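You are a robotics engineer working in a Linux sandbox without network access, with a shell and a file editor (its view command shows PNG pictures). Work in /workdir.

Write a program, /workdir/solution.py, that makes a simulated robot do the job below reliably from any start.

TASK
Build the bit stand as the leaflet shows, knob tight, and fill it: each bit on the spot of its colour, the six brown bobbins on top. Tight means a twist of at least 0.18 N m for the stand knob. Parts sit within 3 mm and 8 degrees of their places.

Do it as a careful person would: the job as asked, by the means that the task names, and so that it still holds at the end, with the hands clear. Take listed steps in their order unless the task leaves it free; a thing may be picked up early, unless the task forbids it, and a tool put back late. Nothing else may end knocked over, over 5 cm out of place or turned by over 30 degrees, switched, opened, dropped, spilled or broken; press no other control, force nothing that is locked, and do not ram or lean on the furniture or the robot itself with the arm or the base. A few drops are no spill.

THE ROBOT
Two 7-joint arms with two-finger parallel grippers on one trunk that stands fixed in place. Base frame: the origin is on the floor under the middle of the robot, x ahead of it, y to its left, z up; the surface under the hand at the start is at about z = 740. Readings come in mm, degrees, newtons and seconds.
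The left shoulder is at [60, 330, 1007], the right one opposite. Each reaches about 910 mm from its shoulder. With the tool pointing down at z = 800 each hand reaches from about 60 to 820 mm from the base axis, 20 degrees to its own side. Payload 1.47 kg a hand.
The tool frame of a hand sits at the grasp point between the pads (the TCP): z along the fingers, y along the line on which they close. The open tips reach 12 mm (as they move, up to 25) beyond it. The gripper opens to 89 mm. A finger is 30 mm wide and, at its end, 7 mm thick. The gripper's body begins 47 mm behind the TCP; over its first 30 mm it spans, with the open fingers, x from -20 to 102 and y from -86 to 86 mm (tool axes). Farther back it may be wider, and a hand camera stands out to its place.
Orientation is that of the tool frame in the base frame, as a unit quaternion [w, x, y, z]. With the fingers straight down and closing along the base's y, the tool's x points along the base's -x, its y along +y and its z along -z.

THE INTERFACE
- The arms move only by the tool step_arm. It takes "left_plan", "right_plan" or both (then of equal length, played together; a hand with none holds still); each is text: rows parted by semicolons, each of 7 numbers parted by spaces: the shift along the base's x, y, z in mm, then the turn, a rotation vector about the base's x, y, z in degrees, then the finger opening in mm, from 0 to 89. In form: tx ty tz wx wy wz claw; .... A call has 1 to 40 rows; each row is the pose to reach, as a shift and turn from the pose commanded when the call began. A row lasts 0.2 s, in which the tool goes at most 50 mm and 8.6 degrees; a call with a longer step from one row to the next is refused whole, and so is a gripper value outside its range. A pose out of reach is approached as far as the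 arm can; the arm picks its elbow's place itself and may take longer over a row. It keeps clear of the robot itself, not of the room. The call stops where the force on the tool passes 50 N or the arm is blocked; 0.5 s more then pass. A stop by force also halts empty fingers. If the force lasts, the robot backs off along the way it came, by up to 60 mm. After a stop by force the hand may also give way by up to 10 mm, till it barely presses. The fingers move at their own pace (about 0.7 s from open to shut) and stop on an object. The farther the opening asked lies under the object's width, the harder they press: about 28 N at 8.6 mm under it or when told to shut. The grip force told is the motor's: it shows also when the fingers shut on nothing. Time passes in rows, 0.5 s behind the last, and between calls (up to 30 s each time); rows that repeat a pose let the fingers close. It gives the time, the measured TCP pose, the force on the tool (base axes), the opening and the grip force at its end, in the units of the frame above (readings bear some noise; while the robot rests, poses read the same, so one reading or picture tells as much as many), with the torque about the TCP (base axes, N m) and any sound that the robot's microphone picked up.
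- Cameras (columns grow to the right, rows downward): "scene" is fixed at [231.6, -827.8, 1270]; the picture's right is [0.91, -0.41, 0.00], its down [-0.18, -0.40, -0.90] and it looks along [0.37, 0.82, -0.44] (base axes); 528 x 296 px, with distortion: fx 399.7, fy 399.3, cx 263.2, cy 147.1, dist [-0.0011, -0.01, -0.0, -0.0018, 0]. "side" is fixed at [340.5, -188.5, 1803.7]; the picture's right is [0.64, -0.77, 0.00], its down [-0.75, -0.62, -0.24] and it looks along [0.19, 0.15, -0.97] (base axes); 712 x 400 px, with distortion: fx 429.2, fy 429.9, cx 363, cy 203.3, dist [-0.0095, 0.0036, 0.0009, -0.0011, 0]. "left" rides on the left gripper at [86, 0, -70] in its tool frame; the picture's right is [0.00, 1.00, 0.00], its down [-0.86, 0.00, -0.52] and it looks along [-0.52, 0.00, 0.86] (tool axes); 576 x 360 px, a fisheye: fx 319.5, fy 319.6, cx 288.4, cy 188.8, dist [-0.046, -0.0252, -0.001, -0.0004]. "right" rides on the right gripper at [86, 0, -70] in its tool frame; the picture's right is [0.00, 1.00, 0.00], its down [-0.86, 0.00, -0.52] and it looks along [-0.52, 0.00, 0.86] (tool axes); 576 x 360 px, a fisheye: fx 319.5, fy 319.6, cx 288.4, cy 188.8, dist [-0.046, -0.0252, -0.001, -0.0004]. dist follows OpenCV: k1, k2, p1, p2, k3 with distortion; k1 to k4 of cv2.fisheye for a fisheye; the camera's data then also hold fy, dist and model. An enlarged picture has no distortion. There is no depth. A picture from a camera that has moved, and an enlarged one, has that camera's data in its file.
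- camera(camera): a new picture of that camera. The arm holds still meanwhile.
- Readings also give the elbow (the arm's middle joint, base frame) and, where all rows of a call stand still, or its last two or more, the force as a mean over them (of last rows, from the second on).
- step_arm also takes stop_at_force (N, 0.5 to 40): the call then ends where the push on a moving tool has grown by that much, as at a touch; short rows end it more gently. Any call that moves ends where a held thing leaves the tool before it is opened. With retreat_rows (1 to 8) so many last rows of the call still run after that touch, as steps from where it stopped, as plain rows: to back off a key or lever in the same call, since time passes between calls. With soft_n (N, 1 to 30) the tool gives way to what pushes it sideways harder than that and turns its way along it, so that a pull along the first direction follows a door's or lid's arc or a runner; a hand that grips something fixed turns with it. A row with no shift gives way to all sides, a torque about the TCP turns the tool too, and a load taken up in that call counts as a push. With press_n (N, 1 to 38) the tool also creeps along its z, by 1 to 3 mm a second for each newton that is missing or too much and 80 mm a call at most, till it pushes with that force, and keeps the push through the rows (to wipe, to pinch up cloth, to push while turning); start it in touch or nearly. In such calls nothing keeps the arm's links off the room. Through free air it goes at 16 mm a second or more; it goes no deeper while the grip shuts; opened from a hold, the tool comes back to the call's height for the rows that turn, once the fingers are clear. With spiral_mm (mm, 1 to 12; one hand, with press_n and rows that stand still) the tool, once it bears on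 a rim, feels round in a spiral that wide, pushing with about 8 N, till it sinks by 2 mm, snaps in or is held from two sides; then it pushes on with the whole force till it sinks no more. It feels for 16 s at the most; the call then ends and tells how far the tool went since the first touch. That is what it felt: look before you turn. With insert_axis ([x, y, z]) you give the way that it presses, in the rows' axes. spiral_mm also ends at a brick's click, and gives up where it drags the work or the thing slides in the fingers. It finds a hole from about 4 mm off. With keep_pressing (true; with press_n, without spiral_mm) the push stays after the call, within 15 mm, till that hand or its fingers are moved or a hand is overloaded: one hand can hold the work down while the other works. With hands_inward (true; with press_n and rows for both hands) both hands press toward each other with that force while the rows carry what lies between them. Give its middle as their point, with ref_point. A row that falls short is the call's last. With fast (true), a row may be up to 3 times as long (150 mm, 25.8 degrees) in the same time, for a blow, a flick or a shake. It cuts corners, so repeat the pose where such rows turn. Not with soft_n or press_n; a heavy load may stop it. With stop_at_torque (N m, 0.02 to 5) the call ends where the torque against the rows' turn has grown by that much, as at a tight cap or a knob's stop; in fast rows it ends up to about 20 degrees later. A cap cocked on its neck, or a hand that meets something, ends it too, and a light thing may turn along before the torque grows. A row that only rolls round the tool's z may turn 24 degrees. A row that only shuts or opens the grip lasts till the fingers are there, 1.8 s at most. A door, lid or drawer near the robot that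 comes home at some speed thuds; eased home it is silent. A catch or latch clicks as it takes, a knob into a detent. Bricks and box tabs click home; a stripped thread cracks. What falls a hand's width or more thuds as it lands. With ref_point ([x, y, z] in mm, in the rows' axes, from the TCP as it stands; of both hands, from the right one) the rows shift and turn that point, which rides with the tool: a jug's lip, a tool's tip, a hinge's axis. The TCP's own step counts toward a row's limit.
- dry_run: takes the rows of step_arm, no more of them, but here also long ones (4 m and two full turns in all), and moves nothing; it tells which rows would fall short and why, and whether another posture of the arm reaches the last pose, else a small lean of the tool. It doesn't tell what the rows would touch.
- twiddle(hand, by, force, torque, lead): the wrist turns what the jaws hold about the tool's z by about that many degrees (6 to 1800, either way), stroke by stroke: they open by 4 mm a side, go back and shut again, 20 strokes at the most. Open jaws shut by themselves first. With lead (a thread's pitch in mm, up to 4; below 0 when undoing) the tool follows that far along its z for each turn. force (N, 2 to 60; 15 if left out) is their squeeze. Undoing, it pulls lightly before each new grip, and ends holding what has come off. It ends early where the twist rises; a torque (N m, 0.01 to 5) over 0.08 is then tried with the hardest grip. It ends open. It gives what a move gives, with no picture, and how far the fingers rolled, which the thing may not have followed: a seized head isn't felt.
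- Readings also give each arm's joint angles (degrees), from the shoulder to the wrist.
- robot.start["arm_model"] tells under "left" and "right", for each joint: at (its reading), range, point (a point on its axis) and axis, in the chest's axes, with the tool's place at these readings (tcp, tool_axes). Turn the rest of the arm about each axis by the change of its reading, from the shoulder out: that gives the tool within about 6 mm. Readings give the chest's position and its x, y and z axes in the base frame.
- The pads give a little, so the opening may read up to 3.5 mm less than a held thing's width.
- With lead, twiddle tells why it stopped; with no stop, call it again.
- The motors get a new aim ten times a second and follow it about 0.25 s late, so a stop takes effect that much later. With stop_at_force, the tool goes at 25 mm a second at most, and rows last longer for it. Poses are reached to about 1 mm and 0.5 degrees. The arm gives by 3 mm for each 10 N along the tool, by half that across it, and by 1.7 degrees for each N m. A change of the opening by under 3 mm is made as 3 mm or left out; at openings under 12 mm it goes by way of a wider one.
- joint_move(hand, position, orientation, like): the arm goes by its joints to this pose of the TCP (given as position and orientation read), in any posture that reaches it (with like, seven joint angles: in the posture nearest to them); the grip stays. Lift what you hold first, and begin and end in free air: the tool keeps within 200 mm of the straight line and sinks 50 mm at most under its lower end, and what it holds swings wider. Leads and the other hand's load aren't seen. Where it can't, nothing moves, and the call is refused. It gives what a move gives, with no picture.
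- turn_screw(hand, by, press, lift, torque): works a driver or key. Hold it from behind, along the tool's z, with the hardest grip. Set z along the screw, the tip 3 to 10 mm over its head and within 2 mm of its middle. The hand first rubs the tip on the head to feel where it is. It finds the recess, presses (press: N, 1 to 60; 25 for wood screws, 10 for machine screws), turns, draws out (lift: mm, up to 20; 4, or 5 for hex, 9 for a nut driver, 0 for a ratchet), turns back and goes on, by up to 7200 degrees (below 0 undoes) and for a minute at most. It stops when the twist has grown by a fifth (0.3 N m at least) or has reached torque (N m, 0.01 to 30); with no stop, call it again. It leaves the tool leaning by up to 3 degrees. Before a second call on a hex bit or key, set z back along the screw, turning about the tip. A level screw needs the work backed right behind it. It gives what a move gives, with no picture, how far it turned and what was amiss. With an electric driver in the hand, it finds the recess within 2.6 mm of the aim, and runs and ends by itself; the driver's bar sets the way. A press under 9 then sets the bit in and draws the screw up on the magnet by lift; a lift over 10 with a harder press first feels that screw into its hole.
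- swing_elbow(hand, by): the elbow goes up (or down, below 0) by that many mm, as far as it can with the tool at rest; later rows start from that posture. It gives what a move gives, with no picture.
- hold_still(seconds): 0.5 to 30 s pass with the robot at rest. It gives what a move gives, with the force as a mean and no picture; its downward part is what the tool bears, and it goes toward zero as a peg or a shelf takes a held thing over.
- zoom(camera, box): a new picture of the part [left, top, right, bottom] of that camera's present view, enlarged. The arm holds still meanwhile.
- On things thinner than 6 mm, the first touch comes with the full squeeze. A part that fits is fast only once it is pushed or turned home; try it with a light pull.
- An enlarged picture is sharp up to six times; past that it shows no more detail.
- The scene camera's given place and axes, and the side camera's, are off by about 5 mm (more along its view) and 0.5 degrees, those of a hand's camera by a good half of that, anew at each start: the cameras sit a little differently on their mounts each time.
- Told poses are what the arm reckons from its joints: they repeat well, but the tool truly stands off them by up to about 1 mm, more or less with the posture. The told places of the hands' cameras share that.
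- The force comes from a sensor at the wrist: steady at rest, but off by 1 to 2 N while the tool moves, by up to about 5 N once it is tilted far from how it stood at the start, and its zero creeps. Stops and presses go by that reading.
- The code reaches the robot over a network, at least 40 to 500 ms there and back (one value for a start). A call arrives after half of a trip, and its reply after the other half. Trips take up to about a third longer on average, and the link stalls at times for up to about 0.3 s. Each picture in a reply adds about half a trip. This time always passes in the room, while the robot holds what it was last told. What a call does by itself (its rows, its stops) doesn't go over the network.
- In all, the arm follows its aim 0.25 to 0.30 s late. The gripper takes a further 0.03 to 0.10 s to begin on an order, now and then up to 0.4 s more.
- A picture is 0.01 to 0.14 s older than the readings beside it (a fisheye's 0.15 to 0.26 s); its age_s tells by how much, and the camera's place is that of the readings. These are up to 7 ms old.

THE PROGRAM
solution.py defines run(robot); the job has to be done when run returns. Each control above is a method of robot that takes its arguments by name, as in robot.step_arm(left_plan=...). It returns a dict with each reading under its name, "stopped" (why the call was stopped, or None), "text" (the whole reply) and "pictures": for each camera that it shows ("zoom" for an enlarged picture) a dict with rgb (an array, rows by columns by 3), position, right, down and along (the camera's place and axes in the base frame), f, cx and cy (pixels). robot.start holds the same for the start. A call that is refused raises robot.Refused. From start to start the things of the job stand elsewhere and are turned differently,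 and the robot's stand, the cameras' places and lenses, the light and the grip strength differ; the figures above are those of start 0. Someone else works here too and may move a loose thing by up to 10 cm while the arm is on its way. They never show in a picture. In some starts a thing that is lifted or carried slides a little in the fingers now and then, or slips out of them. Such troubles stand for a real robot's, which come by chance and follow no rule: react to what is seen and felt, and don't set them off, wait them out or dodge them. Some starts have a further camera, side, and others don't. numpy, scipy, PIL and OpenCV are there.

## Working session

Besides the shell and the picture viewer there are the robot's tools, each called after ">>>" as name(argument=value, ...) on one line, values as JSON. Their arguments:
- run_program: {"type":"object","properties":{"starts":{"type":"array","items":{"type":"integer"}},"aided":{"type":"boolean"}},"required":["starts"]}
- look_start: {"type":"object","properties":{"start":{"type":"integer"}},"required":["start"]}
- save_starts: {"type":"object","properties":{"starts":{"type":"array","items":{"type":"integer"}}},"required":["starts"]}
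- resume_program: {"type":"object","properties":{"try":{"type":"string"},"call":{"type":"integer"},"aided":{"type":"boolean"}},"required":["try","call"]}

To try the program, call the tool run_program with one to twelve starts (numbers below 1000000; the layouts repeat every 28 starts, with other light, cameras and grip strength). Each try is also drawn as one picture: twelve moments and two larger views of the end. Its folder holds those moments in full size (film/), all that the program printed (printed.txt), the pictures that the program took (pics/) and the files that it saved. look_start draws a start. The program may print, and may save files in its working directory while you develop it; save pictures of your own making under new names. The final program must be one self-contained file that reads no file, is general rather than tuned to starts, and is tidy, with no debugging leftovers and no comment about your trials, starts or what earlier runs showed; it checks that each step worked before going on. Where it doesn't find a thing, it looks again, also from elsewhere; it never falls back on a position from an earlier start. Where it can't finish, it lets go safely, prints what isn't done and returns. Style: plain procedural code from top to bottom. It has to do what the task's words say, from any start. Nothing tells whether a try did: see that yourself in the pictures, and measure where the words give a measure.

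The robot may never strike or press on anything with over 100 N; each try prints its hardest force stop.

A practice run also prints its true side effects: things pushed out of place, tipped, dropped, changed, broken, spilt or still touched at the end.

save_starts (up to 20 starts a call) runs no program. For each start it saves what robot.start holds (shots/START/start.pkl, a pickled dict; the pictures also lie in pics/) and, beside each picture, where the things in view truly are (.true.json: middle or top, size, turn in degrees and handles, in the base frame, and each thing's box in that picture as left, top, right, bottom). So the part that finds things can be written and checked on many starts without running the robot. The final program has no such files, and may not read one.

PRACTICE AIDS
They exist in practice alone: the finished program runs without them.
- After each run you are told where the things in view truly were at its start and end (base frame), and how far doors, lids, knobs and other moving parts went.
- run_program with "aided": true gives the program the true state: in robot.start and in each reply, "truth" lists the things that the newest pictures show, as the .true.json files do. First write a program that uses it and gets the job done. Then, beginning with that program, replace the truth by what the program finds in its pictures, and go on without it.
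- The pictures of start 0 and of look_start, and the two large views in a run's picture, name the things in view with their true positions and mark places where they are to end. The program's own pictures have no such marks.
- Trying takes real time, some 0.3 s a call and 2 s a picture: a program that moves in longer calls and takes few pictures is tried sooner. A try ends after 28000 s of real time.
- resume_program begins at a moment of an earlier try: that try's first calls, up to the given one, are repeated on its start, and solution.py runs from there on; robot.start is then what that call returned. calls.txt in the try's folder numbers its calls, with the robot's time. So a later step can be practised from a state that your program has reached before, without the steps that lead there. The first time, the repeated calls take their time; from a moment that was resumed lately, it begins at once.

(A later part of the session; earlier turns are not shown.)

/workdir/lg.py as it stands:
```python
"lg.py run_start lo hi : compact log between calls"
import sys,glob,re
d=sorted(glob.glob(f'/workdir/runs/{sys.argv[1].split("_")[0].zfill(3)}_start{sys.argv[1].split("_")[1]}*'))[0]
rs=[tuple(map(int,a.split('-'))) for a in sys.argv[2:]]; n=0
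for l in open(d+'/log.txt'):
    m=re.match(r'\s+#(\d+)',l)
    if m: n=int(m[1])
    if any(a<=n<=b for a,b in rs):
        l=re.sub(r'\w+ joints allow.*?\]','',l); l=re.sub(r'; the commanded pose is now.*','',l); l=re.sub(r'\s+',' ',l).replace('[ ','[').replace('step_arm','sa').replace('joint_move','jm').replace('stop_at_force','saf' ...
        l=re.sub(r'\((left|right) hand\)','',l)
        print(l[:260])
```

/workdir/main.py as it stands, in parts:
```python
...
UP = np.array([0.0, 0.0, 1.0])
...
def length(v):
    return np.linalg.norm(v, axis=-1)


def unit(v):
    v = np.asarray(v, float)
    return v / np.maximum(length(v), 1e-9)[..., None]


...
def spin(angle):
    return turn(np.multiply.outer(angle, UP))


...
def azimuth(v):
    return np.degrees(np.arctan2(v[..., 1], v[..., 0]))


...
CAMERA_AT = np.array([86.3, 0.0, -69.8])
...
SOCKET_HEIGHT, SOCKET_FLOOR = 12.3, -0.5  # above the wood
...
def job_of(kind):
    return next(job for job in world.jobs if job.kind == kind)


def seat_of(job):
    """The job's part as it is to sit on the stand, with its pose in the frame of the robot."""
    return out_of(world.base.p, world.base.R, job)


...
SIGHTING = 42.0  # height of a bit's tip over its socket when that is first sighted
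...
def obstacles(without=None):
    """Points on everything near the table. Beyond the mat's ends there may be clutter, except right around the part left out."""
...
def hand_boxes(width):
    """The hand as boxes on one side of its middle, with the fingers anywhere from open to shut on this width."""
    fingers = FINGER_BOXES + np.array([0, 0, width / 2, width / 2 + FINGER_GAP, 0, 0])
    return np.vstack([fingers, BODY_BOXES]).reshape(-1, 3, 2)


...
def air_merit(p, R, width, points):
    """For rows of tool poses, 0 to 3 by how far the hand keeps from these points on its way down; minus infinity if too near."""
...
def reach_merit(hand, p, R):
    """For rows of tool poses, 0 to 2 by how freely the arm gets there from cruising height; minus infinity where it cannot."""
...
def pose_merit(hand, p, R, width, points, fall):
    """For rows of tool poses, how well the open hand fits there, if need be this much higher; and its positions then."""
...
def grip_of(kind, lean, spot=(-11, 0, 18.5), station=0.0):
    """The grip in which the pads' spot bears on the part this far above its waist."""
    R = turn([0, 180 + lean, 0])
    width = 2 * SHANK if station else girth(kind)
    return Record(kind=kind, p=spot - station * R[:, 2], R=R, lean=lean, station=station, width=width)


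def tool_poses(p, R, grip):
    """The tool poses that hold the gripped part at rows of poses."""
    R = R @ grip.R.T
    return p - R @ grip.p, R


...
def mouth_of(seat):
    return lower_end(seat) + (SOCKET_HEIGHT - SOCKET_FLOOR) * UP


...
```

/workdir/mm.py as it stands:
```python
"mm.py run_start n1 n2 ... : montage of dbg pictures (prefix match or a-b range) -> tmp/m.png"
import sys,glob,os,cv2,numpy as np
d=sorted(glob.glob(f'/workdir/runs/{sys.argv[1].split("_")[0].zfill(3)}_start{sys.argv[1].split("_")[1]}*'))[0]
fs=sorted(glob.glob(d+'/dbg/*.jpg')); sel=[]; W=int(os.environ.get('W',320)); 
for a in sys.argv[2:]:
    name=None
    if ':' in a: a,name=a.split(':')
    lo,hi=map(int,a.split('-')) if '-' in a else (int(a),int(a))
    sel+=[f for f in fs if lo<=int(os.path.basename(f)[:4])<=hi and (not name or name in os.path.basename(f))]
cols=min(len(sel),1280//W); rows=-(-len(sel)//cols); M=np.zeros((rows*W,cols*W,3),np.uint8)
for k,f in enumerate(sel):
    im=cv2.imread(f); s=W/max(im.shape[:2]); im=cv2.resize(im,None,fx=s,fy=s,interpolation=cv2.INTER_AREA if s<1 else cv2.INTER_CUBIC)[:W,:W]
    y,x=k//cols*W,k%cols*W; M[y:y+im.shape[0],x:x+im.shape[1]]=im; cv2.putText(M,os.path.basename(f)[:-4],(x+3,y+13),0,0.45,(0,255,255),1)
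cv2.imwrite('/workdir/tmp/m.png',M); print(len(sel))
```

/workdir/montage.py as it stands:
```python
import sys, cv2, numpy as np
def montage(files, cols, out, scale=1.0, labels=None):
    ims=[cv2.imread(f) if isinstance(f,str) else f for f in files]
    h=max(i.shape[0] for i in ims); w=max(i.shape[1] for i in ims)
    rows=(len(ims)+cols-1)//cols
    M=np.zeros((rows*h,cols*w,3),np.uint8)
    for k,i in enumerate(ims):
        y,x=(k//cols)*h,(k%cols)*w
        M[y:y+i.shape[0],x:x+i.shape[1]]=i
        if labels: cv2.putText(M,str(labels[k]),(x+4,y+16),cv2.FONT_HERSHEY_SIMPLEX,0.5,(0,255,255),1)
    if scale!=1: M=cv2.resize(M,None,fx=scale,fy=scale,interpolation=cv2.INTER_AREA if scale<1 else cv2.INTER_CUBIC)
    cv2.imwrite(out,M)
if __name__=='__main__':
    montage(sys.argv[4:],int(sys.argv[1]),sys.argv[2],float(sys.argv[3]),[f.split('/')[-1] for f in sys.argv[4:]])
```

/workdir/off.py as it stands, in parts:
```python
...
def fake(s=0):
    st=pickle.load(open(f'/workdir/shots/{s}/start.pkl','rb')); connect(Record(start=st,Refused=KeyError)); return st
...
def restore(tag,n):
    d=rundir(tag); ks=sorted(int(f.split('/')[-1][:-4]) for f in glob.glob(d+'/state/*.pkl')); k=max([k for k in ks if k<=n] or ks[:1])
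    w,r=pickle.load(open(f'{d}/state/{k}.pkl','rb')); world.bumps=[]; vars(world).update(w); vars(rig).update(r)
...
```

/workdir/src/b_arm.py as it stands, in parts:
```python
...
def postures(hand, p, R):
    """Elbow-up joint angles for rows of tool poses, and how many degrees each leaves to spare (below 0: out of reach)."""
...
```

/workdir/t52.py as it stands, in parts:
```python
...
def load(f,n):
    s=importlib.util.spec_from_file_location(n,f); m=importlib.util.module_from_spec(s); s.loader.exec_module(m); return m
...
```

View /workdir/tmp/m.png

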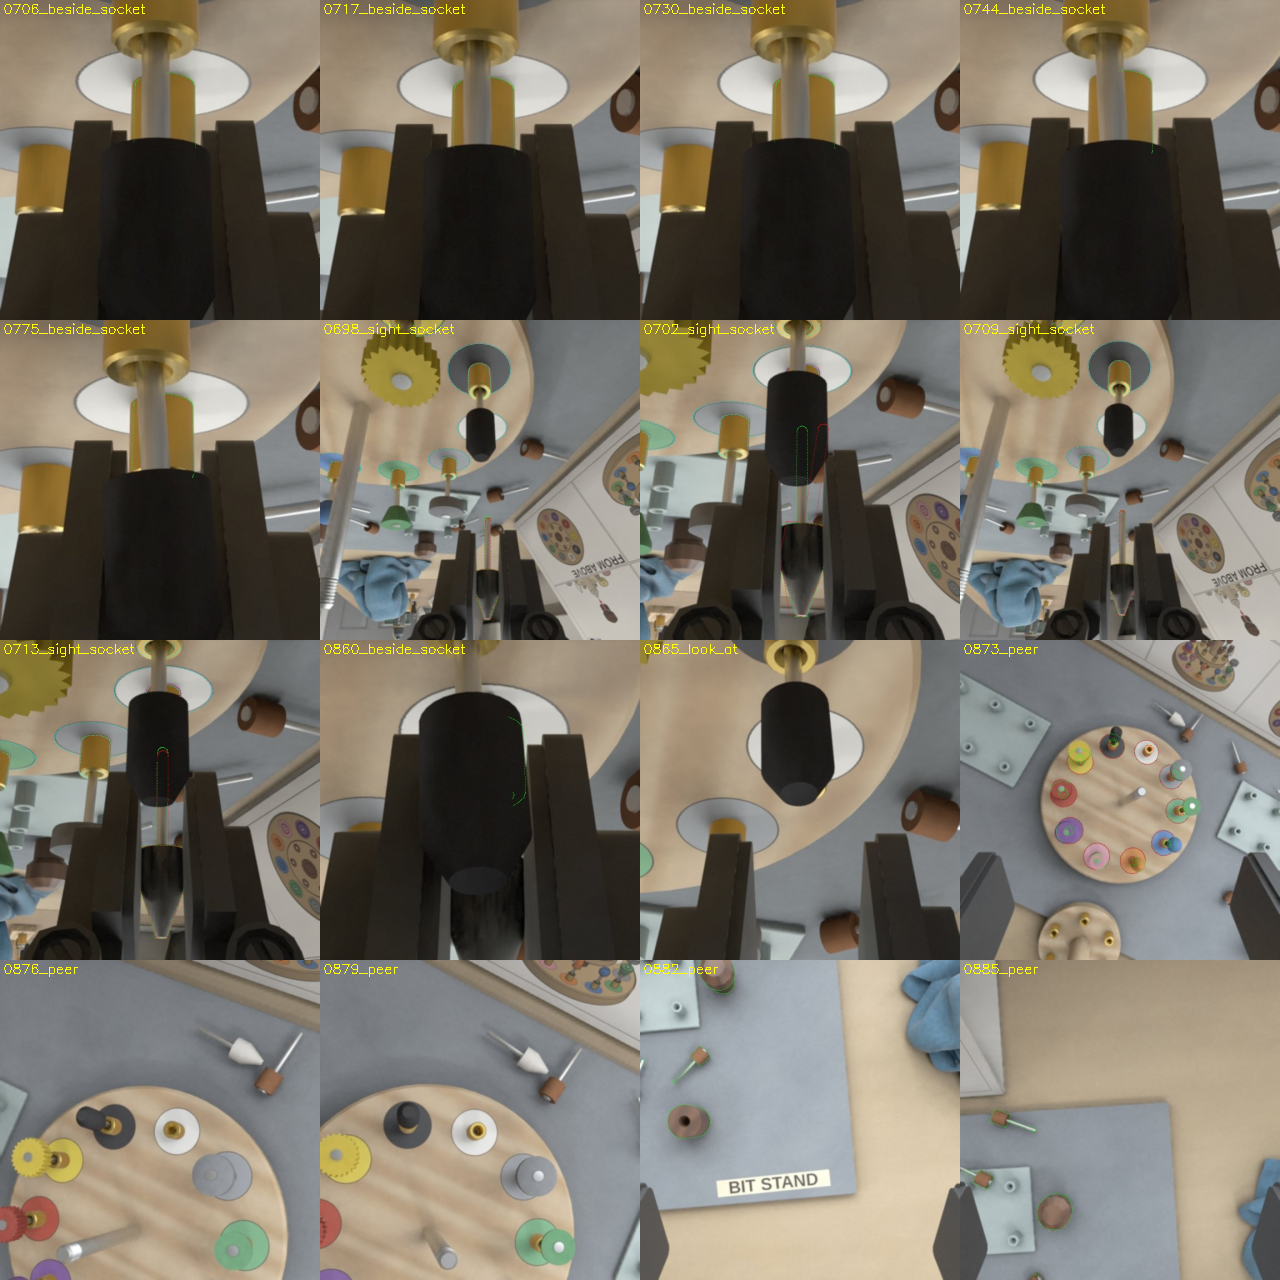

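```bash
cd /workdir && cat > t54.py <<'E'
from off import *
import sys
def show(hand,job,grip,without=None):
    seat = seat_of(job)
    angles = np.arange(0, 360, 5)
    p, R = tool_poses(seat.p, seat.R @ spin(angles), grip)
    points = obstacles(without)
    rm=reach_merit(hand,p,R); am=air_merit(p,R,grip.width,points)
    merit, p = pose_merit(hand, p, R, grip.width, points, 10)
    lift = SOCKET_HEIGHT + SIGHTING
    hi=(postures(hand, p + lift * UP, R)[1] < 3)
    mouth = mouth_of(seat)
    high = points[points[:, 2] > mouth[2] + 5] - mouth
    sight = unit(p + R @ CAMERA_AT - mouth)
    misses = np.sqrt(np.maximum(length(high) ** 2 - np.maximum(sight @ high.T, 0) ** 2, 0)).min(1, initial=8)
    for i in np.argsort(azimuth(sight)):
        if rm[i]>-9 : print(hand,'az %.0f reach %.1f air %.1f merit %.1f hi %d miss %.1f side %.1f'%(azimuth(sight[i]),rm[i],am[i],merit[i],hi[i],misses[i],3 * np.minimum(np.abs(R[i, 1, 1]) - 0.7, 0)))
fake(16); restore('24_16',675)
if __name__=='__main__':
    show('left',job_of('white'),grip_of('white',30,(-11,0,18.5)))
E
python t54.py
```

```text
left az -175 reach 2.0 air -inf merit -inf hi 0 miss 2.1 side 0.0
left az -170 reach 2.0 air -inf merit -inf hi 0 miss 7.6 side 0.0
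left az -165 reach 2.0 air -inf merit -inf hi 0 miss 8.0 side 0.0
left az -160 reach 2.0 air -inf merit -inf hi 0 miss 8.0 side 0.0
left az -155 reach 2.0 air -inf merit -inf hi 0 miss 8.0 side 0.0
left az -150 reach 2.0 air -inf merit -inf hi 0 miss 8.0 side 0.0
left az -145 reach 2.0 air -inf merit -inf hi 0 miss 8.0 side 0.0
left az -140 reach 2.0 air -inf merit -inf hi 0 miss 8.0 side 0.0
left az -135 reach 1.9 air -inf merit -inf hi 0 miss 2.7 side 0.0
left az -130 reach 1.5 air -inf merit -inf hi 0 miss 0.8 side -0.2
left az 70 reach 1.6 air -inf merit -inf hi 0 miss 8.0 side -1.1
left az 75 reach 2.0 air -inf merit -inf hi 0 miss 8.0 side -1.3
left az 80 reach 2.0 air -inf merit -inf hi 0 miss 8.0 side -1.6
left az 85 reach 2.0 air -inf merit -inf hi 0 miss 8.0 side -1.8
left az 90 reach 2.0 air -inf merit -inf hi 0 miss 6.6 side -2.1
left az 95 reach 2.0 air -inf merit -inf hi 0 miss 3.2 side -1.8
left az 100 reach 2.0 air -inf merit -inf hi 0 miss 0.3 side -1.6
left az 105 reach 2.0 air 1.4 merit 3.4 hi 0 miss 0.9 side -1.3
left az 110 reach 2.0 air 1.5 merit 3.5 hi 0 miss 0.8 side -1.1
left az 115 reach 2.0 air -inf merit -inf hi 0 miss 0.5 side -0.8
left az 120 reach 2.0 air -inf merit -inf hi 0 miss 0.8 side -0.6
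left az 125 reach 2.0 air -inf merit -inf hi 0 miss 1.9 side -0.4
left az 130 reach 2.0 air -inf merit -inf hi 0 miss 0.8 side -0.2
left az 135 reach 1.8 air -inf merit -inf hi 0 miss 1.0 side 0.0
left az 140 reach 1.3 air -inf merit -inf hi 0 miss 7.0 side 0.0
left az 160 reach 1.4 air -inf merit -inf hi 0 miss 8.0 side 0.0
left az 165 reach 1.9 air -inf merit -inf hi 0 miss 8.0 side 0.0
left az 170 reach 2.0 air -inf merit -inf hi 0 miss 7.6 side 0.0
left az 175 reach 2.0 air -inf merit -inf hi 0 miss 2.1 side 0.0
left az 180 reach 2.0 air -inf merit -inf hi 0 miss 0.2 side 0.0
```

```bash
cd /workdir && cat > t55.py <<'E'
from off import *
def table(hand,job,grip):
    seat = seat_of(job); angles = np.arange(0, 360, 5)
    p, R = tool_poses(seat.p, seat.R @ spin(angles), grip); points = obstacles(None)
    rm=reach_merit(hand,p,R); merit, p = pose_merit(hand, p, R, grip.width, points, 10)
    mouth = mouth_of(seat); high = points[points[:, 2] > mouth[2] + 5] - mouth
    sight = unit(p + R @ CAMERA_AT - mouth)
    misses = np.sqrt(np.maximum(length(high) ** 2 - np.maximum(sight @ high.T, 0) ** 2, 0)).min(1, initial=8)
    return ''.join(' ' if rm[i]<0 else '.' if merit[i]<-9 else 'h' if misses[i]<4 else 'O' for i in np.argsort(azimuth(sight)%360))
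if __name__=='__main__':
  fake(16); restore('24_16',675); job=job_of('white')
  print(' '*24+''.join('%-9d'%a for a in range(0,360,45)))
  for lean in (10,15,20,25,30,35):
    for spot in ((-13,0,20),(-11,0,18.5),(-11,0,22),(-9,0,14),(-6,0,21),(0,0,20)):
        g=grip_of('white',lean,np.array(spot)); a,b=table('left',job,g),table('right',job,g)
        print('%2d %-20s'%(lean,spot),a,'|',b.strip())
  g=grip_of('white',30,np.array((-11,0,18.5))); seat=seat_of(job)
  for az in (85,95,125):
    R=spin(az+180); p,R=tool_poses(seat.p,R,g); print(azimuth(p+R@CAMERA_AT-seat.p)); pts=obstacles(None); loc=(pts-p)@R; loc[:,1]=abs(loc[:,1])
    for k,box in enumerate(hand_boxes(g.width)):
        d=length(np.maximum(np.maximum(box[:,0]-loc,loc-box[:,1]),0)); 
        if d.min()<3: print('  box',k,d.min(),pts[d.argmin()],loc[d.argmin()])
E
python t55.py
```

```text
                        0        45       90       135      180      225      270      315      
10 (-13, 0, 20)                      OO.OOO........     OOhhhO.......                            | OO..........OOOOOhhhO     ...................hh
10 (-11, 0, 18.5)                     OOOOO........     OOhhhO.......                            | OO.........OOOOOOhhhO     ...................hh
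10 (-11, 0, 22)                       OOOOO........     OOhhhO.......                            | OO.........OOOOOOhhhO     ...................Oh
10 (-9, 0, 14)                       OOOOOO........     OOhhhOOO.OO..                            | OOO.........OOOOOOhhhO     .........hh....OOO.hhO
10 (-6, 0, 21)                        OOOOO........     OOhhhOOOOOOO.                            | OOO........OOOOOOOhhhO     O........hOOOOOOOOOOhh
10 (0, 0, 20)                         OOOO....h...O     OOhhhOOOOOOOO                            | OOO....h...OOOOOOOOhhhO     OO...h....OOOOOOOOOOOhh
15 (-13, 0, 20)                      O...Ohh.......     OOhhhO........                           | h............OOhhhO     ...................
15 (-11, 0, 18.5)                    OOOOOhh.......     OOhhhO........                           | h...........OOOhhhO     ...................
15 (-11, 0, 22)                      OOOOOhh.......     OOhhhO........                           | h...........OOOhhhO     ...................
15 (-9, 0, 14)                       OOOOOh........     OOhhhOO.......                           | ...........OOOOhhhO     .........h.......O.
15 (-6, 0, 21)                       OOOOOh........     OOhhhOOOOO....                           | ..........OOOOOhhhO     .........hhOO.OOOOO
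15 (0, 0, 20)                        OOOOO.........     OOhhhOOOOOOO.                            | .........OOOOOOOhhhO     O.........hOOOOOOOOh
20 (-13, 0, 20)                      O.....hh......    ...............                           | h..................   ...................
20 (-11, 0, 18.5)                    OO..Ohhh......    ...............                           | h..................   ........h..........
20 (-11, 0, 22)                      OO..Ohhh......    ...............                           | h..................   ........h..........
20 (-9, 0, 14)                       OOOOOhh.......    ...............                           | ...................   .........h.........
20 (-6, 0, 21)                       OOOOOhh.......    .OOhhhOO.......                           | ............OOhhhOO   .........hhhO...OOO
20 (0, 0, 20)                        OOOOOh........    OOOhhhOOOOO....                           | .........OOOOOhhhOO   ..........hhOOOOOOO
25 (-13, 0, 20)                      .......h.......   ...............                           | ..................   ..................
25 (-11, 0, 18.5)                    O.....hh.......   ...............                           | ..................   ..................
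25 (-11, 0, 22)                      O.....hh.......   ...............                           | ..................   ..................
25 (-9, 0, 14)                       OO..Ohhh.......   ...............                           | ..................   ........h.........
25 (-6, 0, 21)                       OOOOOhhh.......   ...............                           | ..................   ........hhhh....OO
25 (0, 0, 20)                        OOOOOhh........   ..OhhhO........                           | .............OhhhO.   .........hhhOOOOOOO
30 (-13, 0, 20)                      ...............   ...............                           | ..................   ..................
30 (-11, 0, 18.5)                    .......hh......   ...............                           | h.................   ..................
30 (-11, 0, 22)                      .......hh......   ...............                           | h.................   ..................
30 (-9, 0, 14)                       ......hh.......   ...............                           | ..................   ..................
30 (-6, 0, 21)                       OOOOOhhh.......   ...............                           | ..................   ........hh........
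30 (0, 0, 20)                        OOOOOhh........   ...............                           | ..................   .........hhhOOOOOO
35 (-13, 0, 20)                      ...............   ...............                           | .................   .................
35 (-11, 0, 18.5)                    ...............   ...............                           | .................   .................
35 (-11, 0, 22)                      ...............   ...............                           | .................   .................
35 (-9, 0, 14)                       .......hh......   ...............                           | .................   .................
35 (-6, 0, 21)                       O.....hhh......   ...............                           | .................   .......hh........
35 (0, 0, 20)                        OOOOOhhh.......   ...............                           | ..................   ........hhhOOOOOO
84.99999999999997
  box 0 0.0 [672.19  -7.45 803.75] [15.7  16.26  1.62]
  box 2 1.5263016324722478 [671.65   0.91 817.08] [ 16.21  17.53 -14.07]
95.0
  box 0 0.0 [669.12  -6.04 810.42] [15.84 13.47 -6.16]
  box 2 1.5874794025244476 [670.25  -1.51 817.08] [ 16.33  11.95 -14.14]
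124.99999999999999
  box 0 0.0 [675.54  -6.97 807.08] [15.37 10.85 -2.04]
  box 2 1.6852539723610287 [674.45   0.91 817.08] [ 16.5   14.48 -14.24]
  box 4 0.0 [622.47 -37.46 841.4 ] [  2.94  50.11 -34.49]
  box 5 0.0 [619.64 -36.29 853.22] [ -0.73  51.76 -46.02]
```

```bash
cd /workdir && python lg.py 24_23 1246-1400 | grep -v " jm \| sa " | cut -c1-260 | head -70; W=420 python mm.py 24_23 1246-1262 1307-1335:peer
```

```text
=== review call 1246 
 fit find_base n[1250, 1253] d[0.35 0.75 0. ] t[0. 0. -0.9] s0.46 
 fit find_base n[1250, 1253] d[0.03 -0.09 0. ] t[0. 0. -0.05] s0.61 
 fit find_stand n[1250, 1253] d[-0.15 -0.32 -1.88] t[0. 0. 0.08] s0.61 
 seat grey (array([-0.37, -0.76, -3.57]), 0.52) 
 seat green None 
 seat green None 
 seat blue None 
 seat blue None 
 seat orange None 
 seat orange None 
 seat pink None 
 seat pink None 
 seat purple None 
 seat purple None 
 seat red None 
 seat red None 
 seat yellow None 
 seat yellow None 
 seat black None 
 seat black None 
 seat white (array([-0.72, -0.91, -0.02]), 0.5) 
 seat brown (array([-0.17, -0.11, -3.97]), 0.8) 
 seat brown (array([0.12, -0.22, -3.43]), 0.7) 
 seat brown None 
 seat brown (array([-0.69, -0.6 , -3.38]), 0.83) 
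 seat brown (array([0.06, 0.37, -3.71]), 0.75) 
 seat brown (array([-0.25, 0.3 , -3.91]), 0.8) 
 seat brown (array([-0.35, -0.21, -3.65]), 0.75) 
=== green bit call 1307 t2812 real 4005 cpu 139 
 seat green None 
 stock 5.3s black70@649,15,824/-1.0 yellow64@675,47,816/-1.0 orange63@575,112,826/-1.0 blue58@553,85,806/1.0 pink56@615,132,806/1.0 
 stock 1.0s orange65@575,117,804/1.0 blue61@553,86,806/1.0 green61@553,44,811/1.0 
 plan_fitting 3.3s <kind=green p=[553.18 44.14 810.63] R=[-0.04 -0.01 1. ] score=0.61> [[left, right], [left, <kind=green p=[-6. 0. 14.] R=[-0.34 0. -0.94] lean=20 station=0.00>, [542.39 43.29 821.34], z[0.37 0.03 -0.93]]] 
 fit hover_over n[1351] d[-0.62 -0.06 0. ] t[-1.12 2.3 -0.02] s0.56 
 fit hover_over n[1351] d[0.04 -0.03 0. ] t[0.04 0.2 -0. ] s0.55 
 fit check_grip n[1357] d[0.03 0.08 0.1 ] t[0.36 1.04 -0.02] s0.71 
 fit check_grip n[1357] d[-0.78 0.04 0.5 ] t[0.37 0.78 -0.01] s0.72 
 grip <kind=green p=[-5.57 0.08 13.76] R=[-0.36 0. -0.93] lean=20 station=0.00 hand=left> 
 fit side_view n[1363] d[-0.45 -0.26 -1.35] t[0. 0. 0.] s0.58 
 fit check_grip n[1362] d[0.01 -0.04 0.01] t[0.24 -0.21 -0.09] s0.71 
 fit check_grip n[1362] d[0.49 0.04 -0.23] t[0.18 -0.58 -0. ] s0.71 
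 fit check_grip n[1363] d[-0.72 -0.1 -0.38] t[0.49 -3.39 -0.01] s0.74 
 fit check_grip n[1362, 1363] d[0.99 0.17 0.14] t[-0.46 1.65 0.03] s0.72 
 grip <kind=green p=[-5.75 0.06 14.07] R=[-0.33 0. -0.94] lean=20 station=0.00 hand=left> 
 fit sight_stand n[1362] d[-1.02 -1.01 0.06] t[0. 0. 0.08] s0.72 
 fit check_grip n[1366] d[-0.01 -0.04 -0.03] t[-0.21 0.03 -1.21] s0.74 
 fit check_grip n[1366] d[-0.25 -0.07 0.09] t[-0.22 -0.02 -0. ] s0.74 
 grip <kind=green p=[-5.72 0.03 14.1 ] R=[-0.33 0. -0.94] lean=20 station=0.00 hand=left> 
 tip [0. 0. 0.] 
 fit sight_stand n[1362, 1366] d[0.21 0.31 0.31] t[0. 0. 0.09] s0.72 
 fit sight_mouth n[1366] d[0.17 0.36 0.27] t[0. 0. 0.] s0.73 
 sunk [1.14 0.1 9.4 ] 
 sunk [-0.17 0.37 13.35] 
 fit sight_mouth n[1372] d[-0.25 0.34 -0.3 ] t[0. 0. 0.] s0.58 
 beside False 
 seat green (array([-0.83, 1.56, -0.67]), 0.66) 
=== blue bit call 1378 t2941 real 4155 cpu 150 
 seat blue None 
 stock 1.1s blue65@553,86,806/1.0 pink64@614,131,806/1.0 orange61@577,119,804/1.0 
 plan_fitting 2.9s <kind=blue p=[553.06 85.58 806.11] R=[-0.1 0.03 0.99] score=0.65> [[left, right], [right, <kind=blue p=[-6. 0. 14.] R=[-0.34 0. -0.94] lean=20 station=0.00>, [542.04 88.82 816.11], z[0.42 -0.12 -0.9 ]]] 
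 fit hover_over n[1397] d[-1.31 0. 0. ] t[-0.68 0.15 -0.07] s0.66 
 fit hover_over n[1397] d[0. -0. 0.] t[0. 0.01 0. ] s0.66 
14
```

```bash
cd /workdir && for s in 14 15 16 17 18 19 20 21 22 23 24 25; do echo "== $s"; grep -E "^ +cal |fit calibrate_on_base" runs/024_start$s/log.txt | sed 's/  */ /g' | cut -c1-150 | grep cal\  ; grep -A12 "=== review" runs/024_start$s/log.txt | grep "find_stand" | sed 's/  */ /g'; sed -n '/=== review/,$p' runs/024_start$s/log.txt | grep " seat " | head -17 | sed -E 's/.*seat ([a-z]+) \(array\(\[ *[-0-9. ]+, +[-0-9. ]+, +([-0-9.]+) *\]\), ([0-9.]+)\)/\1:\2:\3/; s/.*seat //' | tr '\n' ' '; echo; done
```

```text
== 14
 cal right [-1.91 -3.19 2.35 0.08 -0.21 -0.01] [ 0.15 -0.28] 770.7802743880341
 cal left [ 2.37 -0.94 -3.39 -0.25 0.14 0.12] [ 0.11 -0.23] 770.002884523498
grey:-0.39:0.67 green:0.01:0.59 blue:-0.17:0.71 pink:0.35:0.66 
== 15
 cal right [-0.64 -1.98 -0.34 0.2 0.12 0.03] [ 0.12 -0.22] 770.7589550274444
 cal left [ 1.66 0.43 -0.31 0.06 0.13 0.11] [ 0.11 -0.21] 771.0091492056442
 fit find_stand n[1680, 1683] d[ 0.18 -0.67 0.46] t[ 0. 0. -0.17] s0.71
grey:0.1:0.55 green:-1.26:0.63 blue:-0.34:0.76 orange:-0.33:0.66 pink:0.58:0.81 purple:-1.49:0.8 red:-1.99:0.8 yellow:-2.23:0.75 black:-1.17:0.84 white:0.26:0.64 brown:0.08:0.76 brown:0.07:0.73 brown:-0.19:0.69 brown:-0.26:0.77 brown:0.3:0.81 brown:0.38:0.77 
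== 16
 cal right [-5.81 0.59 3.67 0.28 0.37 0.12] [ 0.15 -0.23] 771.0314272556626
 cal left [ 3.72 -0.81 -3.31 0.18 0.06 0.07] [ 0.15 -0.25] 769.9068986148221

== 17
 cal right [ 3.43 1.52 -2.72 -0.08 0.05 0.1 ] [ 0.14 -0.23] 769.02120655341
 cal left [-1.85 2.21 -1.59 -0.07 0.13 -0.1 ] [ 0.16 -0.24] 769.3730518446264
 fit find_stand n[1253, 1256] d[0.08 0.35 0.73] t[0. 0. 0.26] s0.70
grey:0.78:0.67 green:0.56:0.63 blue:1.31:0.76 orange:0.51:0.78 pink:0.99:0.7 purple:-0.55:0.69 red:-1.46:0.69 yellow:-0.12:0.75 black:-0.62:0.88 white:1.25:0.72 brown:1.11:0.85 brown:0.99:0.78 brown:1.15:0.75 brown:1.17:0.78 brown:0.91:0.86 brown:0.94:0.78 
== 18
 cal right [-0.22 -2.7 1.44 0.09 0. 0.25] [ 0.11 -0.2 ] 770.596354252991
 cal left [ 1.29 1.65 -1.26 -0.08 -0.14 -0.05] [ 0.08 -0.19] 770.3183847025668
 fit find_stand n[1110, 1113] d[-0.19 0.39 0.53] t[ 0. 0. -0.01] s0.71
grey:0.7:0.7 green:0.04:0.61 blue:0.41:0.81 orange:0.4:0.82 pink:1.03:0.74 purple:-0.68:0.71 red:0.92:0.71 yellow:0.38:0.75 black:0.07:0.9 white:1.19:0.76 brown:1.13:0.85 brown:1.11:0.79 brown:1.04:0.77 brown:1.03:0.79 brown:0.94:0.87 brown:0.88:0.76 
== 19
 cal right [-0.98 -1.36 -2.26 0.05 -0.18 0.04] [ 0.16 -0.27] 770.8992479411346
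 cal left [-0.94 -0.98 -0.11 -0.04 -0.05 -0.21] [ 0.11 -0.26] 769.701013305865
 fit find_stand n[1279, 1282] d[0.19 0.08 0.65] t[0. 0. 0.04] s0.67
grey:-0.:0.71 green:-0.99:0.65 blue:0.45:0.76 orange:0.29:0.73 pink:1.55:0.72 purple:0.05:0.73 red:-1.54:0.67 yellow:1.03:0.7 black:-0.83:0.89 white:0.17:0.76 brown:0.33:0.8 brown:0.24:0.73 brown:-0.01:0.76 brown None brown:0.31:0.77 brown:0.38:0.76 brown:-0.09:0.76 
== 20
 cal right [ 2.73 0.88 2.37 -0.34 0.04 0.2 ] [ 0.09 -0.26] 770.0645656980535
 cal left [-1.41 2.8 -0.15 -0.36 -0.05 0.12] [ 0.16 -0.29] 769.913842762996
 fit find_stand n[1163, 1166] d[ 0.63 -0.27 -0.26] t[ 0. 0. -0.07] s0.70
grey:-1.84:0.58 green:-1.15:0.58 blue:-1.74:0.75 orange:-1.75:0.78 pink:-0.56:0.62 purple:-2.37:0.68 red:-0.67:0.69 yellow:-1.56:0.78 black:-2.49:0.89 white:-0.92:0.73 brown:-0.34:0.83 brown:-0.85:0.8 brown:-0.42:0.73 brown:-0.44:0.77 brown:-0.69:0.83 brown:-1.14:0.74 
== 21
 cal right [-0.41 -2.75 -1.09 -0.02 0.22 0.28] [ 0.16 -0.29] 771.9124783274552
 cal left [-1.23 -2.18 0.68 -0.19 0.37 -0.09] [ 0.13 -0.25] 770.7788610026969
 fit find_stand n[1257, 1260] d[ 0.45 -0.31 0.14] t[0. 0. 0.11] s0.72
grey:-0.42:0.63 green:-1.35:0.56 blue:-0.26:0.74 orange:-1.1:0.77 pink:0.34:0.71 purple:-1.23:0.69 red:-0.14:0.66 yellow:-0.91:0.78 black:-1.57:0.89 white:0.09:0.72 brown:0.11:0.84 brown:0.:0.72 brown:0.29:0.73 brown:-0.19:0.79 brown:-0.23:0.84 brown:-0.32:0.73 
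== 22
 cal right [ 5.2 -2.63 -3.31 -0.2 -0.31 0.19] [ 0.2 -0.29] 769.8081823731003
 cal left [ 3.38 2.91 -4.79 0.04 0.31 -0.31] [ 0.18 -0.28] 770.2101996886295
 fit find_stand n[1167, 1170] d[-0.1 0.07 -0.24] t[0. 0. 0.08] s0.72
grey:-0.8:0.67 green:-1.21:0.59 blue:-1.05:0.8 orange:-0.94:0.81 pink:-0.29:0.74 purple:1.87:0.69 red:-2.91:0.7 yellow:-1.49:0.78 black:-1.71:0.92 white:0.15:0.72 brown:-0.26:0.85 brown:-0.35:0.82 brown:-0.27:0.77 brown:-0.53:0.82 brown:-0.42:0.88 brown:-0.42:0.81 
== 23
 cal right [ 2.4 0.52 -4.82 0.19 0.14 -0.07] [ 0.17 -0.28] 770.0045869663004
 cal left [-2.11 -0.3 1.45 0.03 0.04 -0.04] [ 0.11 -0.22] 770.5253920353259
 fit find_stand n[1250, 1253] d[-0.15 -0.32 -1.88] t[0. 0. 0.08] s0.61
grey:-3.57:0.52 green None green None blue None blue None orange None orange None pink None pink None purple None purple None red None red None yellow None yellow None black None black None 
== 24
 cal right [-1.63 1.12 4.31 -0.31 0.16 0.41] [ 0.16 -0.25] 770.1968295860829
 cal left [ 0.31 -0.52 -3.71 0.08 0.21 0.14] [ 0.15 -0.27] 770.069227103665
 fit find_stand n[1630, 1633] d[ 0.38 -0.05 0.48] t[ 0. 0. -0.07] s0.74
grey:0.79:0.67 green:-0.97:0.64 blue:-0.31:0.82 orange:0.37:0.77 pink:1.87:0.67 purple:0.25:0.73 red:-0.82:0.84 yellow None yellow None black:-0.46:0.91 white:0.62:0.63 brown:0.71:0.76 brown:0.88:0.79 brown:0.66:0.74 brown:0.65:0.81 brown:0.74:0.83 brown:0.88:0.84 
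== 25
 cal right [ 2.23 -1.71 -3.33 0.1 -0.04 0.07] [ 0.17 -0.26] 770.3957408181572
 cal right [ 2.51 -1.53 -3.23 0.1 -0.14 0.17] [ 0.16 -0.26] 770.5420258585275
 cal right [ 1.96 -1.4 -3.09 0.14 -0.01 0.21] [ 0.16 -0.27] 770.0877050563843
 cal right [ 2.15 -1.43 -3.15 0.13 -0.07 0.2 ] [ 0.17 -0.26] 769.9672752089976
 cal right [ 2.53 -1.47 -3.29 0.12 -0.13 0.19] [ 0.16 -0.26] 770.3558548156849
 cal left [ 0.48 -2.64 -4.95 -0.1 -0.07 -0.05] [ 0.19 -0.25] 769.668658250193
 fit find_stand n[1518, 1521] d[ 0.13 -0.31 0.51] t[ 0. 0. -0.11] s0.73
grey:0.24:0.67 green:-0.88:0.72 blue:0.19:0.8 orange:0.33:0.82 pink:0.15:0.63 purple:0.18:0.81 red:-1.44:0.79 yellow:0.41:0.73 black:-0.14:0.78 white:0.47:0.71 brown:0.64:0.77 brown:0.71:0.78 brown:0.5:0.83 brown:0.5:0.86 brown:0.5:0.76 brown:0.7:0.74 
```

View /workdir/tmp/m.png

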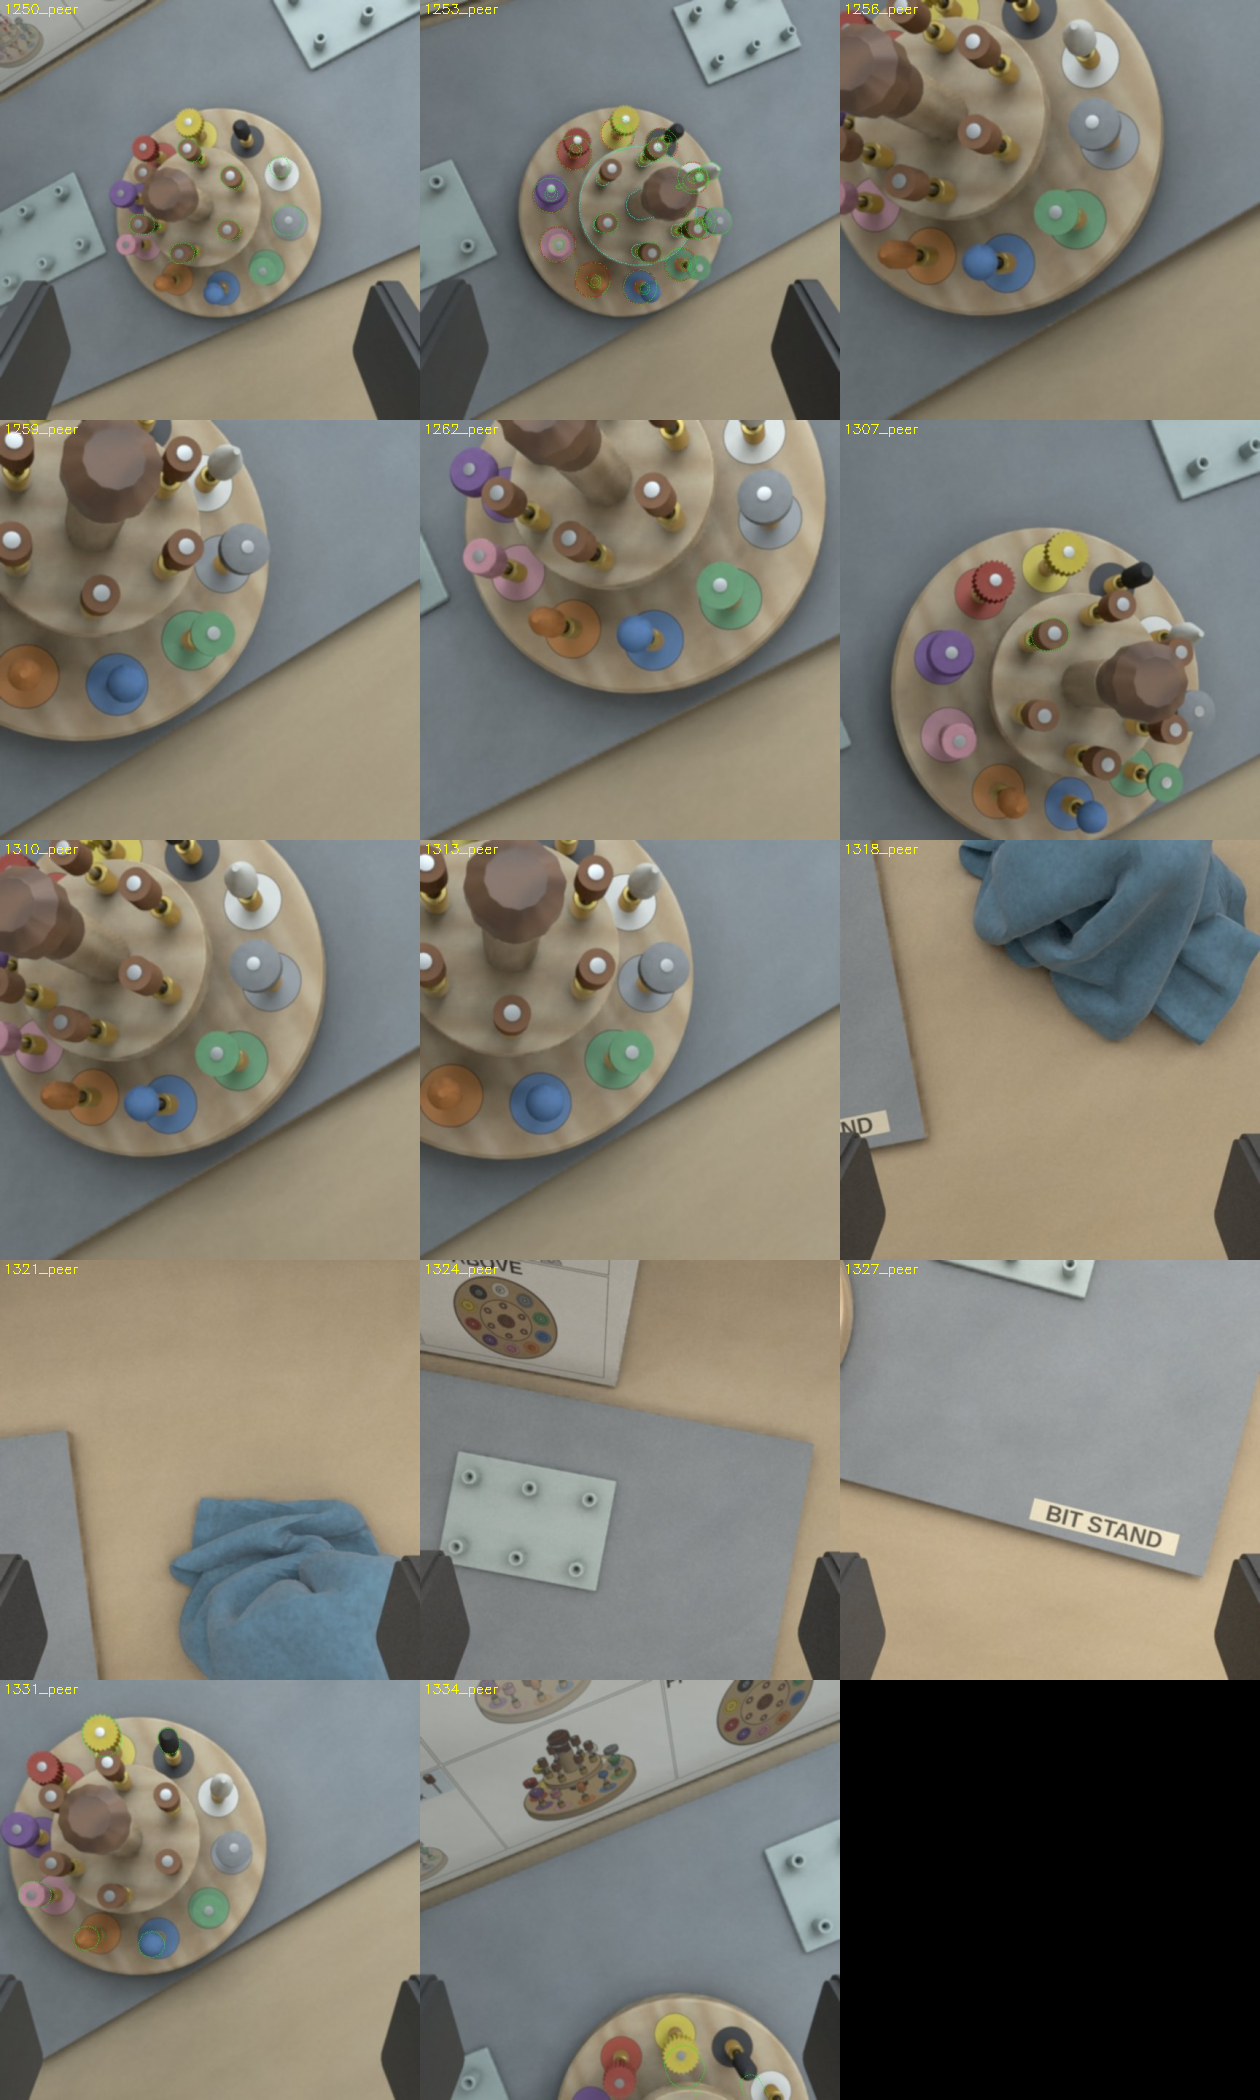

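```bash
cd /workdir && python - <<'E'
import pickle,glob,numpy as np
np.set_printoptions(precision=2,suppress=True)
for s in range(14,26):
    fs=sorted(glob.glob(f'runs/024_start{s}/state/*.pkl'),key=lambda f:int(f.split('/')[-1][:-4]))
    w0,w1=[pickle.load(open(f,'rb'))[0] for f in (fs[0],fs[-1])]
    print(s,w0['base'].p,w1['base'].p,'table %.1f'%w0['table'],'mat',w0['mat'].p,'leaf',w0['leaflet'] and w0['leaflet'].p,[r.p[:2] for r in w0['racks']])
E
python lg.py 24_23 0-67 | grep -v " jm \| sa " | cut -c1-400; python lg.py 24_25 0-130 | grep -v " jm \| sa " | cut -c1-200
```

```text
14 [620.27 -39.44 770.47] [620.75 -39.63 770.47] table 740.2 mat [620.08 -39.87 749.17] leaf [796.74 -66.56 740.17] [array([619.34, 181.67]), array([ 680.28, -222.79])]
15 [599.81 -41.28 770.16] [588.22 -32.97 770.16] table 739.9 mat [620.96 -40.65 748.86] leaf [794.59 -35.77 739.86] [array([621.25, 180.89]), array([ 680.75, -223.14])]
16 [621.04 -39.47 770.48] [618.92 -37.7  770.48] table 740.2 mat [621.07 -40.23 749.18] leaf [793.95 -44.64 740.18] [array([620.08, 181.45]), array([ 681.41, -222.54])]
17 [619.29 -40.47 768.97] [621.4  -42.99 768.97] table 738.7 mat [619.36 -40.74 747.67] leaf [795.4  -33.76 738.67] [array([619.61, 180.67]), array([ 679.26, -223.51])]
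18 [619.69 -39.93 770.49] [620.95 -40.3  770.49] table 740.2 mat [620.09 -38.59 749.19] leaf [798.63 -63.25 740.19] [array([619.95, 180.94]), array([ 679.69, -222.89])]
19 [619.59  60.2  770.5 ] [620.6   57.92 770.5 ] table 740.2 mat [619.85  61.34 749.2 ] leaf [795.35  -1.6  740.2 ] [array([619.43, 280.44]), array([ 679.4 , -123.18])]
20 [620.42 -40.15 769.41] [621.77 -40.94 769.41] table 739.1 mat [620.54 -40.59 748.11] leaf [796.87 -40.77 739.11] [array([620.19, 181.  ]), array([ 680.64, -223.28])]
21 [670.52 -39.14 771.7 ] [672.62 -40.9  771.7 ] table 741.4 mat [670.18 -37.99 750.4 ] leaf [841.05 -27.95 741.4 ] [array([671.08, 181.43]), array([ 730.35, -222.08])]
22 [620.06 -39.26 770.27] [615.98 -39.88 770.27] table 740.0 mat [619.94 -37.97 748.97] leaf [804.38 -23.13 739.97] [array([619.88, 181.44]), array([ 680.13, -222.01])]
23 [615.01  66.16 770.13] [613.62  66.85 770.13] table 739.8 mat [670.89  61.84 748.83] leaf [842.94  44.   739.83] [array([671.92, 280.95]), array([ 729.93, -122.24])]
24 [620.45 -40.24 769.8 ] [639.21 -14.53 769.8 ] table 739.5 mat [620.51 -40.8  748.5 ] leaf [789.65 -40.93 739.5 ] [array([620.15, 180.87]), array([ 680.67, -223.28])]
25 [603.74 -42.34 770.31] [605.35 -43.08 770.31] table 740.0 mat [619.81 -38.95 749.01] leaf [789.82 -39.65 740.01] [array([619.77, 180.13]), array([ 680.45, -224.4 ])]
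 fit calibrate_on_fingers n[7] d[0.74 -0.42 2.01] t[0. 0. 0.] s0.65 
 fit calibrate_on_fingers n[7] d[0.15 -0.04 0.2 ] t[0.32 0.84 -0.14] s0.64 
 fit calibrate_on_fingers n[10] d[-0.17 -0.05 -0.06] t[0.08 -0.31 0.11] s0.64 
 fit calibrate_on_fingers n[17] d[-0.06 0.32 -5.49] t[0. 0. 0.] s0.64 
 fit calibrate_on_fingers n[17] d[0.13 0.07 -0. ] t[-0.42 0.83 -0.14] s0.65 
 fit calibrate_on_fingers n[20] d[-0.16 0.02 0.06] t[-0.15 -0.11 0.03] s0.66 
 fit find_base n[33, 38, 41] d[0.51 -0.01 -0.07] t[0. 0. -0.84] s0.70 
 fit find_base n[33, 38, 41] d[-0.01 0.01 0. ] t[0. 0. -0.] s0.70 
 fit calibrate_on_base n[51] d[-3.11 4.12 1.18] t[0.17 -0.11 -0.31] s0.83 
 fit calibrate_on_base n[54] d[-4.31 -1.32 0.5 ] t[-0.84 -0.12 -0.58] s0.81 
 fit calibrate_on_base n[57] d[-7.49 3.56 -1.07] t[0.3 0.45 0.03] s0.81 
 cal right [2.4 0.52 -4.82 0.19 0.14 -0.07] [0.17 -0.28] 770.0045869663004 
 fit calibrate_on_base n[61] d[-0.51 0.25 1.71] t[-0.38 -0.47 0.05] s0.82 
 fit calibrate_on_base n[64] d[-5.96 -0.27 -0.26] t[-0.66 0.69 -0.19] s0.79 
 fit calibrate_on_base n[67] d[-2.92 5.26 0.56] t[0.74 -0.13 0.39] s0.78 
 cal left [-2.11 -0.3 1.45 0.03 0.04 -0.04] [0.11 -0.22] 770.5253920353259 
 fit find_base n[33, 38, 41] d[0.5 0.15 -0.13] t[0. 0. 1.03] s0.74 
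 fit find_base n[33, 38, 41] d[0.01 0. 0. ] t[0. 0. 0.] s0.74 
 stock 51.0s tier97@579,-121,795/1.0 brown82@693,254,759/0.0 blue82@736,406,759/0.3 grey82@815,24,760/0.2 brown81@678,-189,755/0.0 red80@695,317,759/-1.0 yellow80@698,417,760/0.0 black79@743,229,755/-0.0 pink76@646,254,761/0.0 orange74@805,244,759/0.3 knob74@7
=== grey bit call 67 t114 real 179 cpu 21 
 fit calibrate_on_fingers n[7] d[1.62 -2.84 -4.29] t[0. 0. 0.] s0.63 
 fit calibrate_on_fingers n[7] d[0.21 -0.04 0.08] t[0.42 1.03 -0.14] s0.65 
 fit calibrate_on_fingers n[10] d[-0.38 0.16 -0.43] t[-0.46 -0.73 0.16] s0.68 
 fit calibrate_on_fingers n[17] d[0.17 -2. -4.18] t[0. 0. 0.] s0.67 
 fit calibrate_on_fingers n[17] d[0.12 0.03 0.04] t[-0.2 0.7 -0.05] s0.67 
 fit calibrate_on_fingers n[20] d[-0.18 0.12 -0.17] t[-0.43 -0.25 0.15] s0.67 
 fit find_base n[33, 38, 41] d[0.54 0.17 2.29] t[0. 0. -0.94] s0.70 
 fit find_base n[33, 38, 41] d[-0. -0.01 0. ] t[0. 0. 0.01] s0.70 
 fit calibrate_on_base n[51] d[-0.62 0.76 -1.19] t[-0.46 -0.08 0. ] s0.83 
 fit calibrate_on_base n[54] d[-2.81 -3.95 -1.83] t[-0.97 0.08 -0.25] s0.81 
 fit calibrate_on_base n[57] d[-5.49 1.79 -1.99] t[0.33 0.7 0.37] s0.80 
 cal right [2.23 -1.71 -3.33 0.1 -0.04 0.07] [0.17 -0.26] 770.3957408181572 
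 fit calibrate_on_base n[61] d[-0.71 -2.8 -0.76] t[-0.49 -0.93 0.12] s0.82 
 fit calibrate_on_base n[64] d[-4.57 6.04 -0.57] t[-0.49 0.22 -0.13] s0.26 
the base is not where it was 
 fit calibrate_on_fingers n[70] d[-0.11 0.01 -0.65] t[0. 0. 0.] s0.68 
 fit calibrate_on_fingers n[70] d[0. -0. -0.01] t[0.01 0.02 0.07] s0.68 
 fit calibrate_on_fingers n[73] d[-0.23 0.16 -0.18] t[-0.51 -0.66 0.13] s0.67 
 fit calibrate_on_fingers n[80] d[-0.16 -0.06 -0.18] t[0. 0. 0.] s0.64 
 fit calibrate_on_fingers n[80] d[0.05 0.05 -0.07] t[-0.28 0.42 0.06] s0.66 
 fit calibrate_on_fingers n[83] d[-0.07 0.1 0.02] t[-0.23 0.1 0.03] s0.68 
 fit find_base n[96, 101, 104] d[-0.46 1.2 1.13] t[0. 0. 0.89] s0.66 
 fit find_base n[96, 101, 104] d[0. -0. 0.] t[0. 0. 0.01] s0.66 
 fit calibrate_on_base n[114] d[-0.6 0.03 0.22] t[0. -0.4 0. ] s0.82 
 fit calibrate_on_base n[117] d[-1.34 -3.91 -0.6 ] t[-0.65 -0.02 -0.23] s0.81 
 fit calibrate_on_base n[120] d[-4.2 -0.25 -1.12] t[0.13 0.68 0.19] s0.81 
 cal right [2.51 -1.53 -3.23 0.1 -0.14 0.17] [0.16 -0.26] 770.5420258585275 
 fit calibrate_on_base n[124] d[0.42 -4.11 1.17] t[-0.33 -0.85 0.24] s0.82 
 fit calibrate_on_base n[127] d[-4.36 5.31 0.07] t[-0.25 0.14 -0.11] s0.27 
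the base is not where it was 
```

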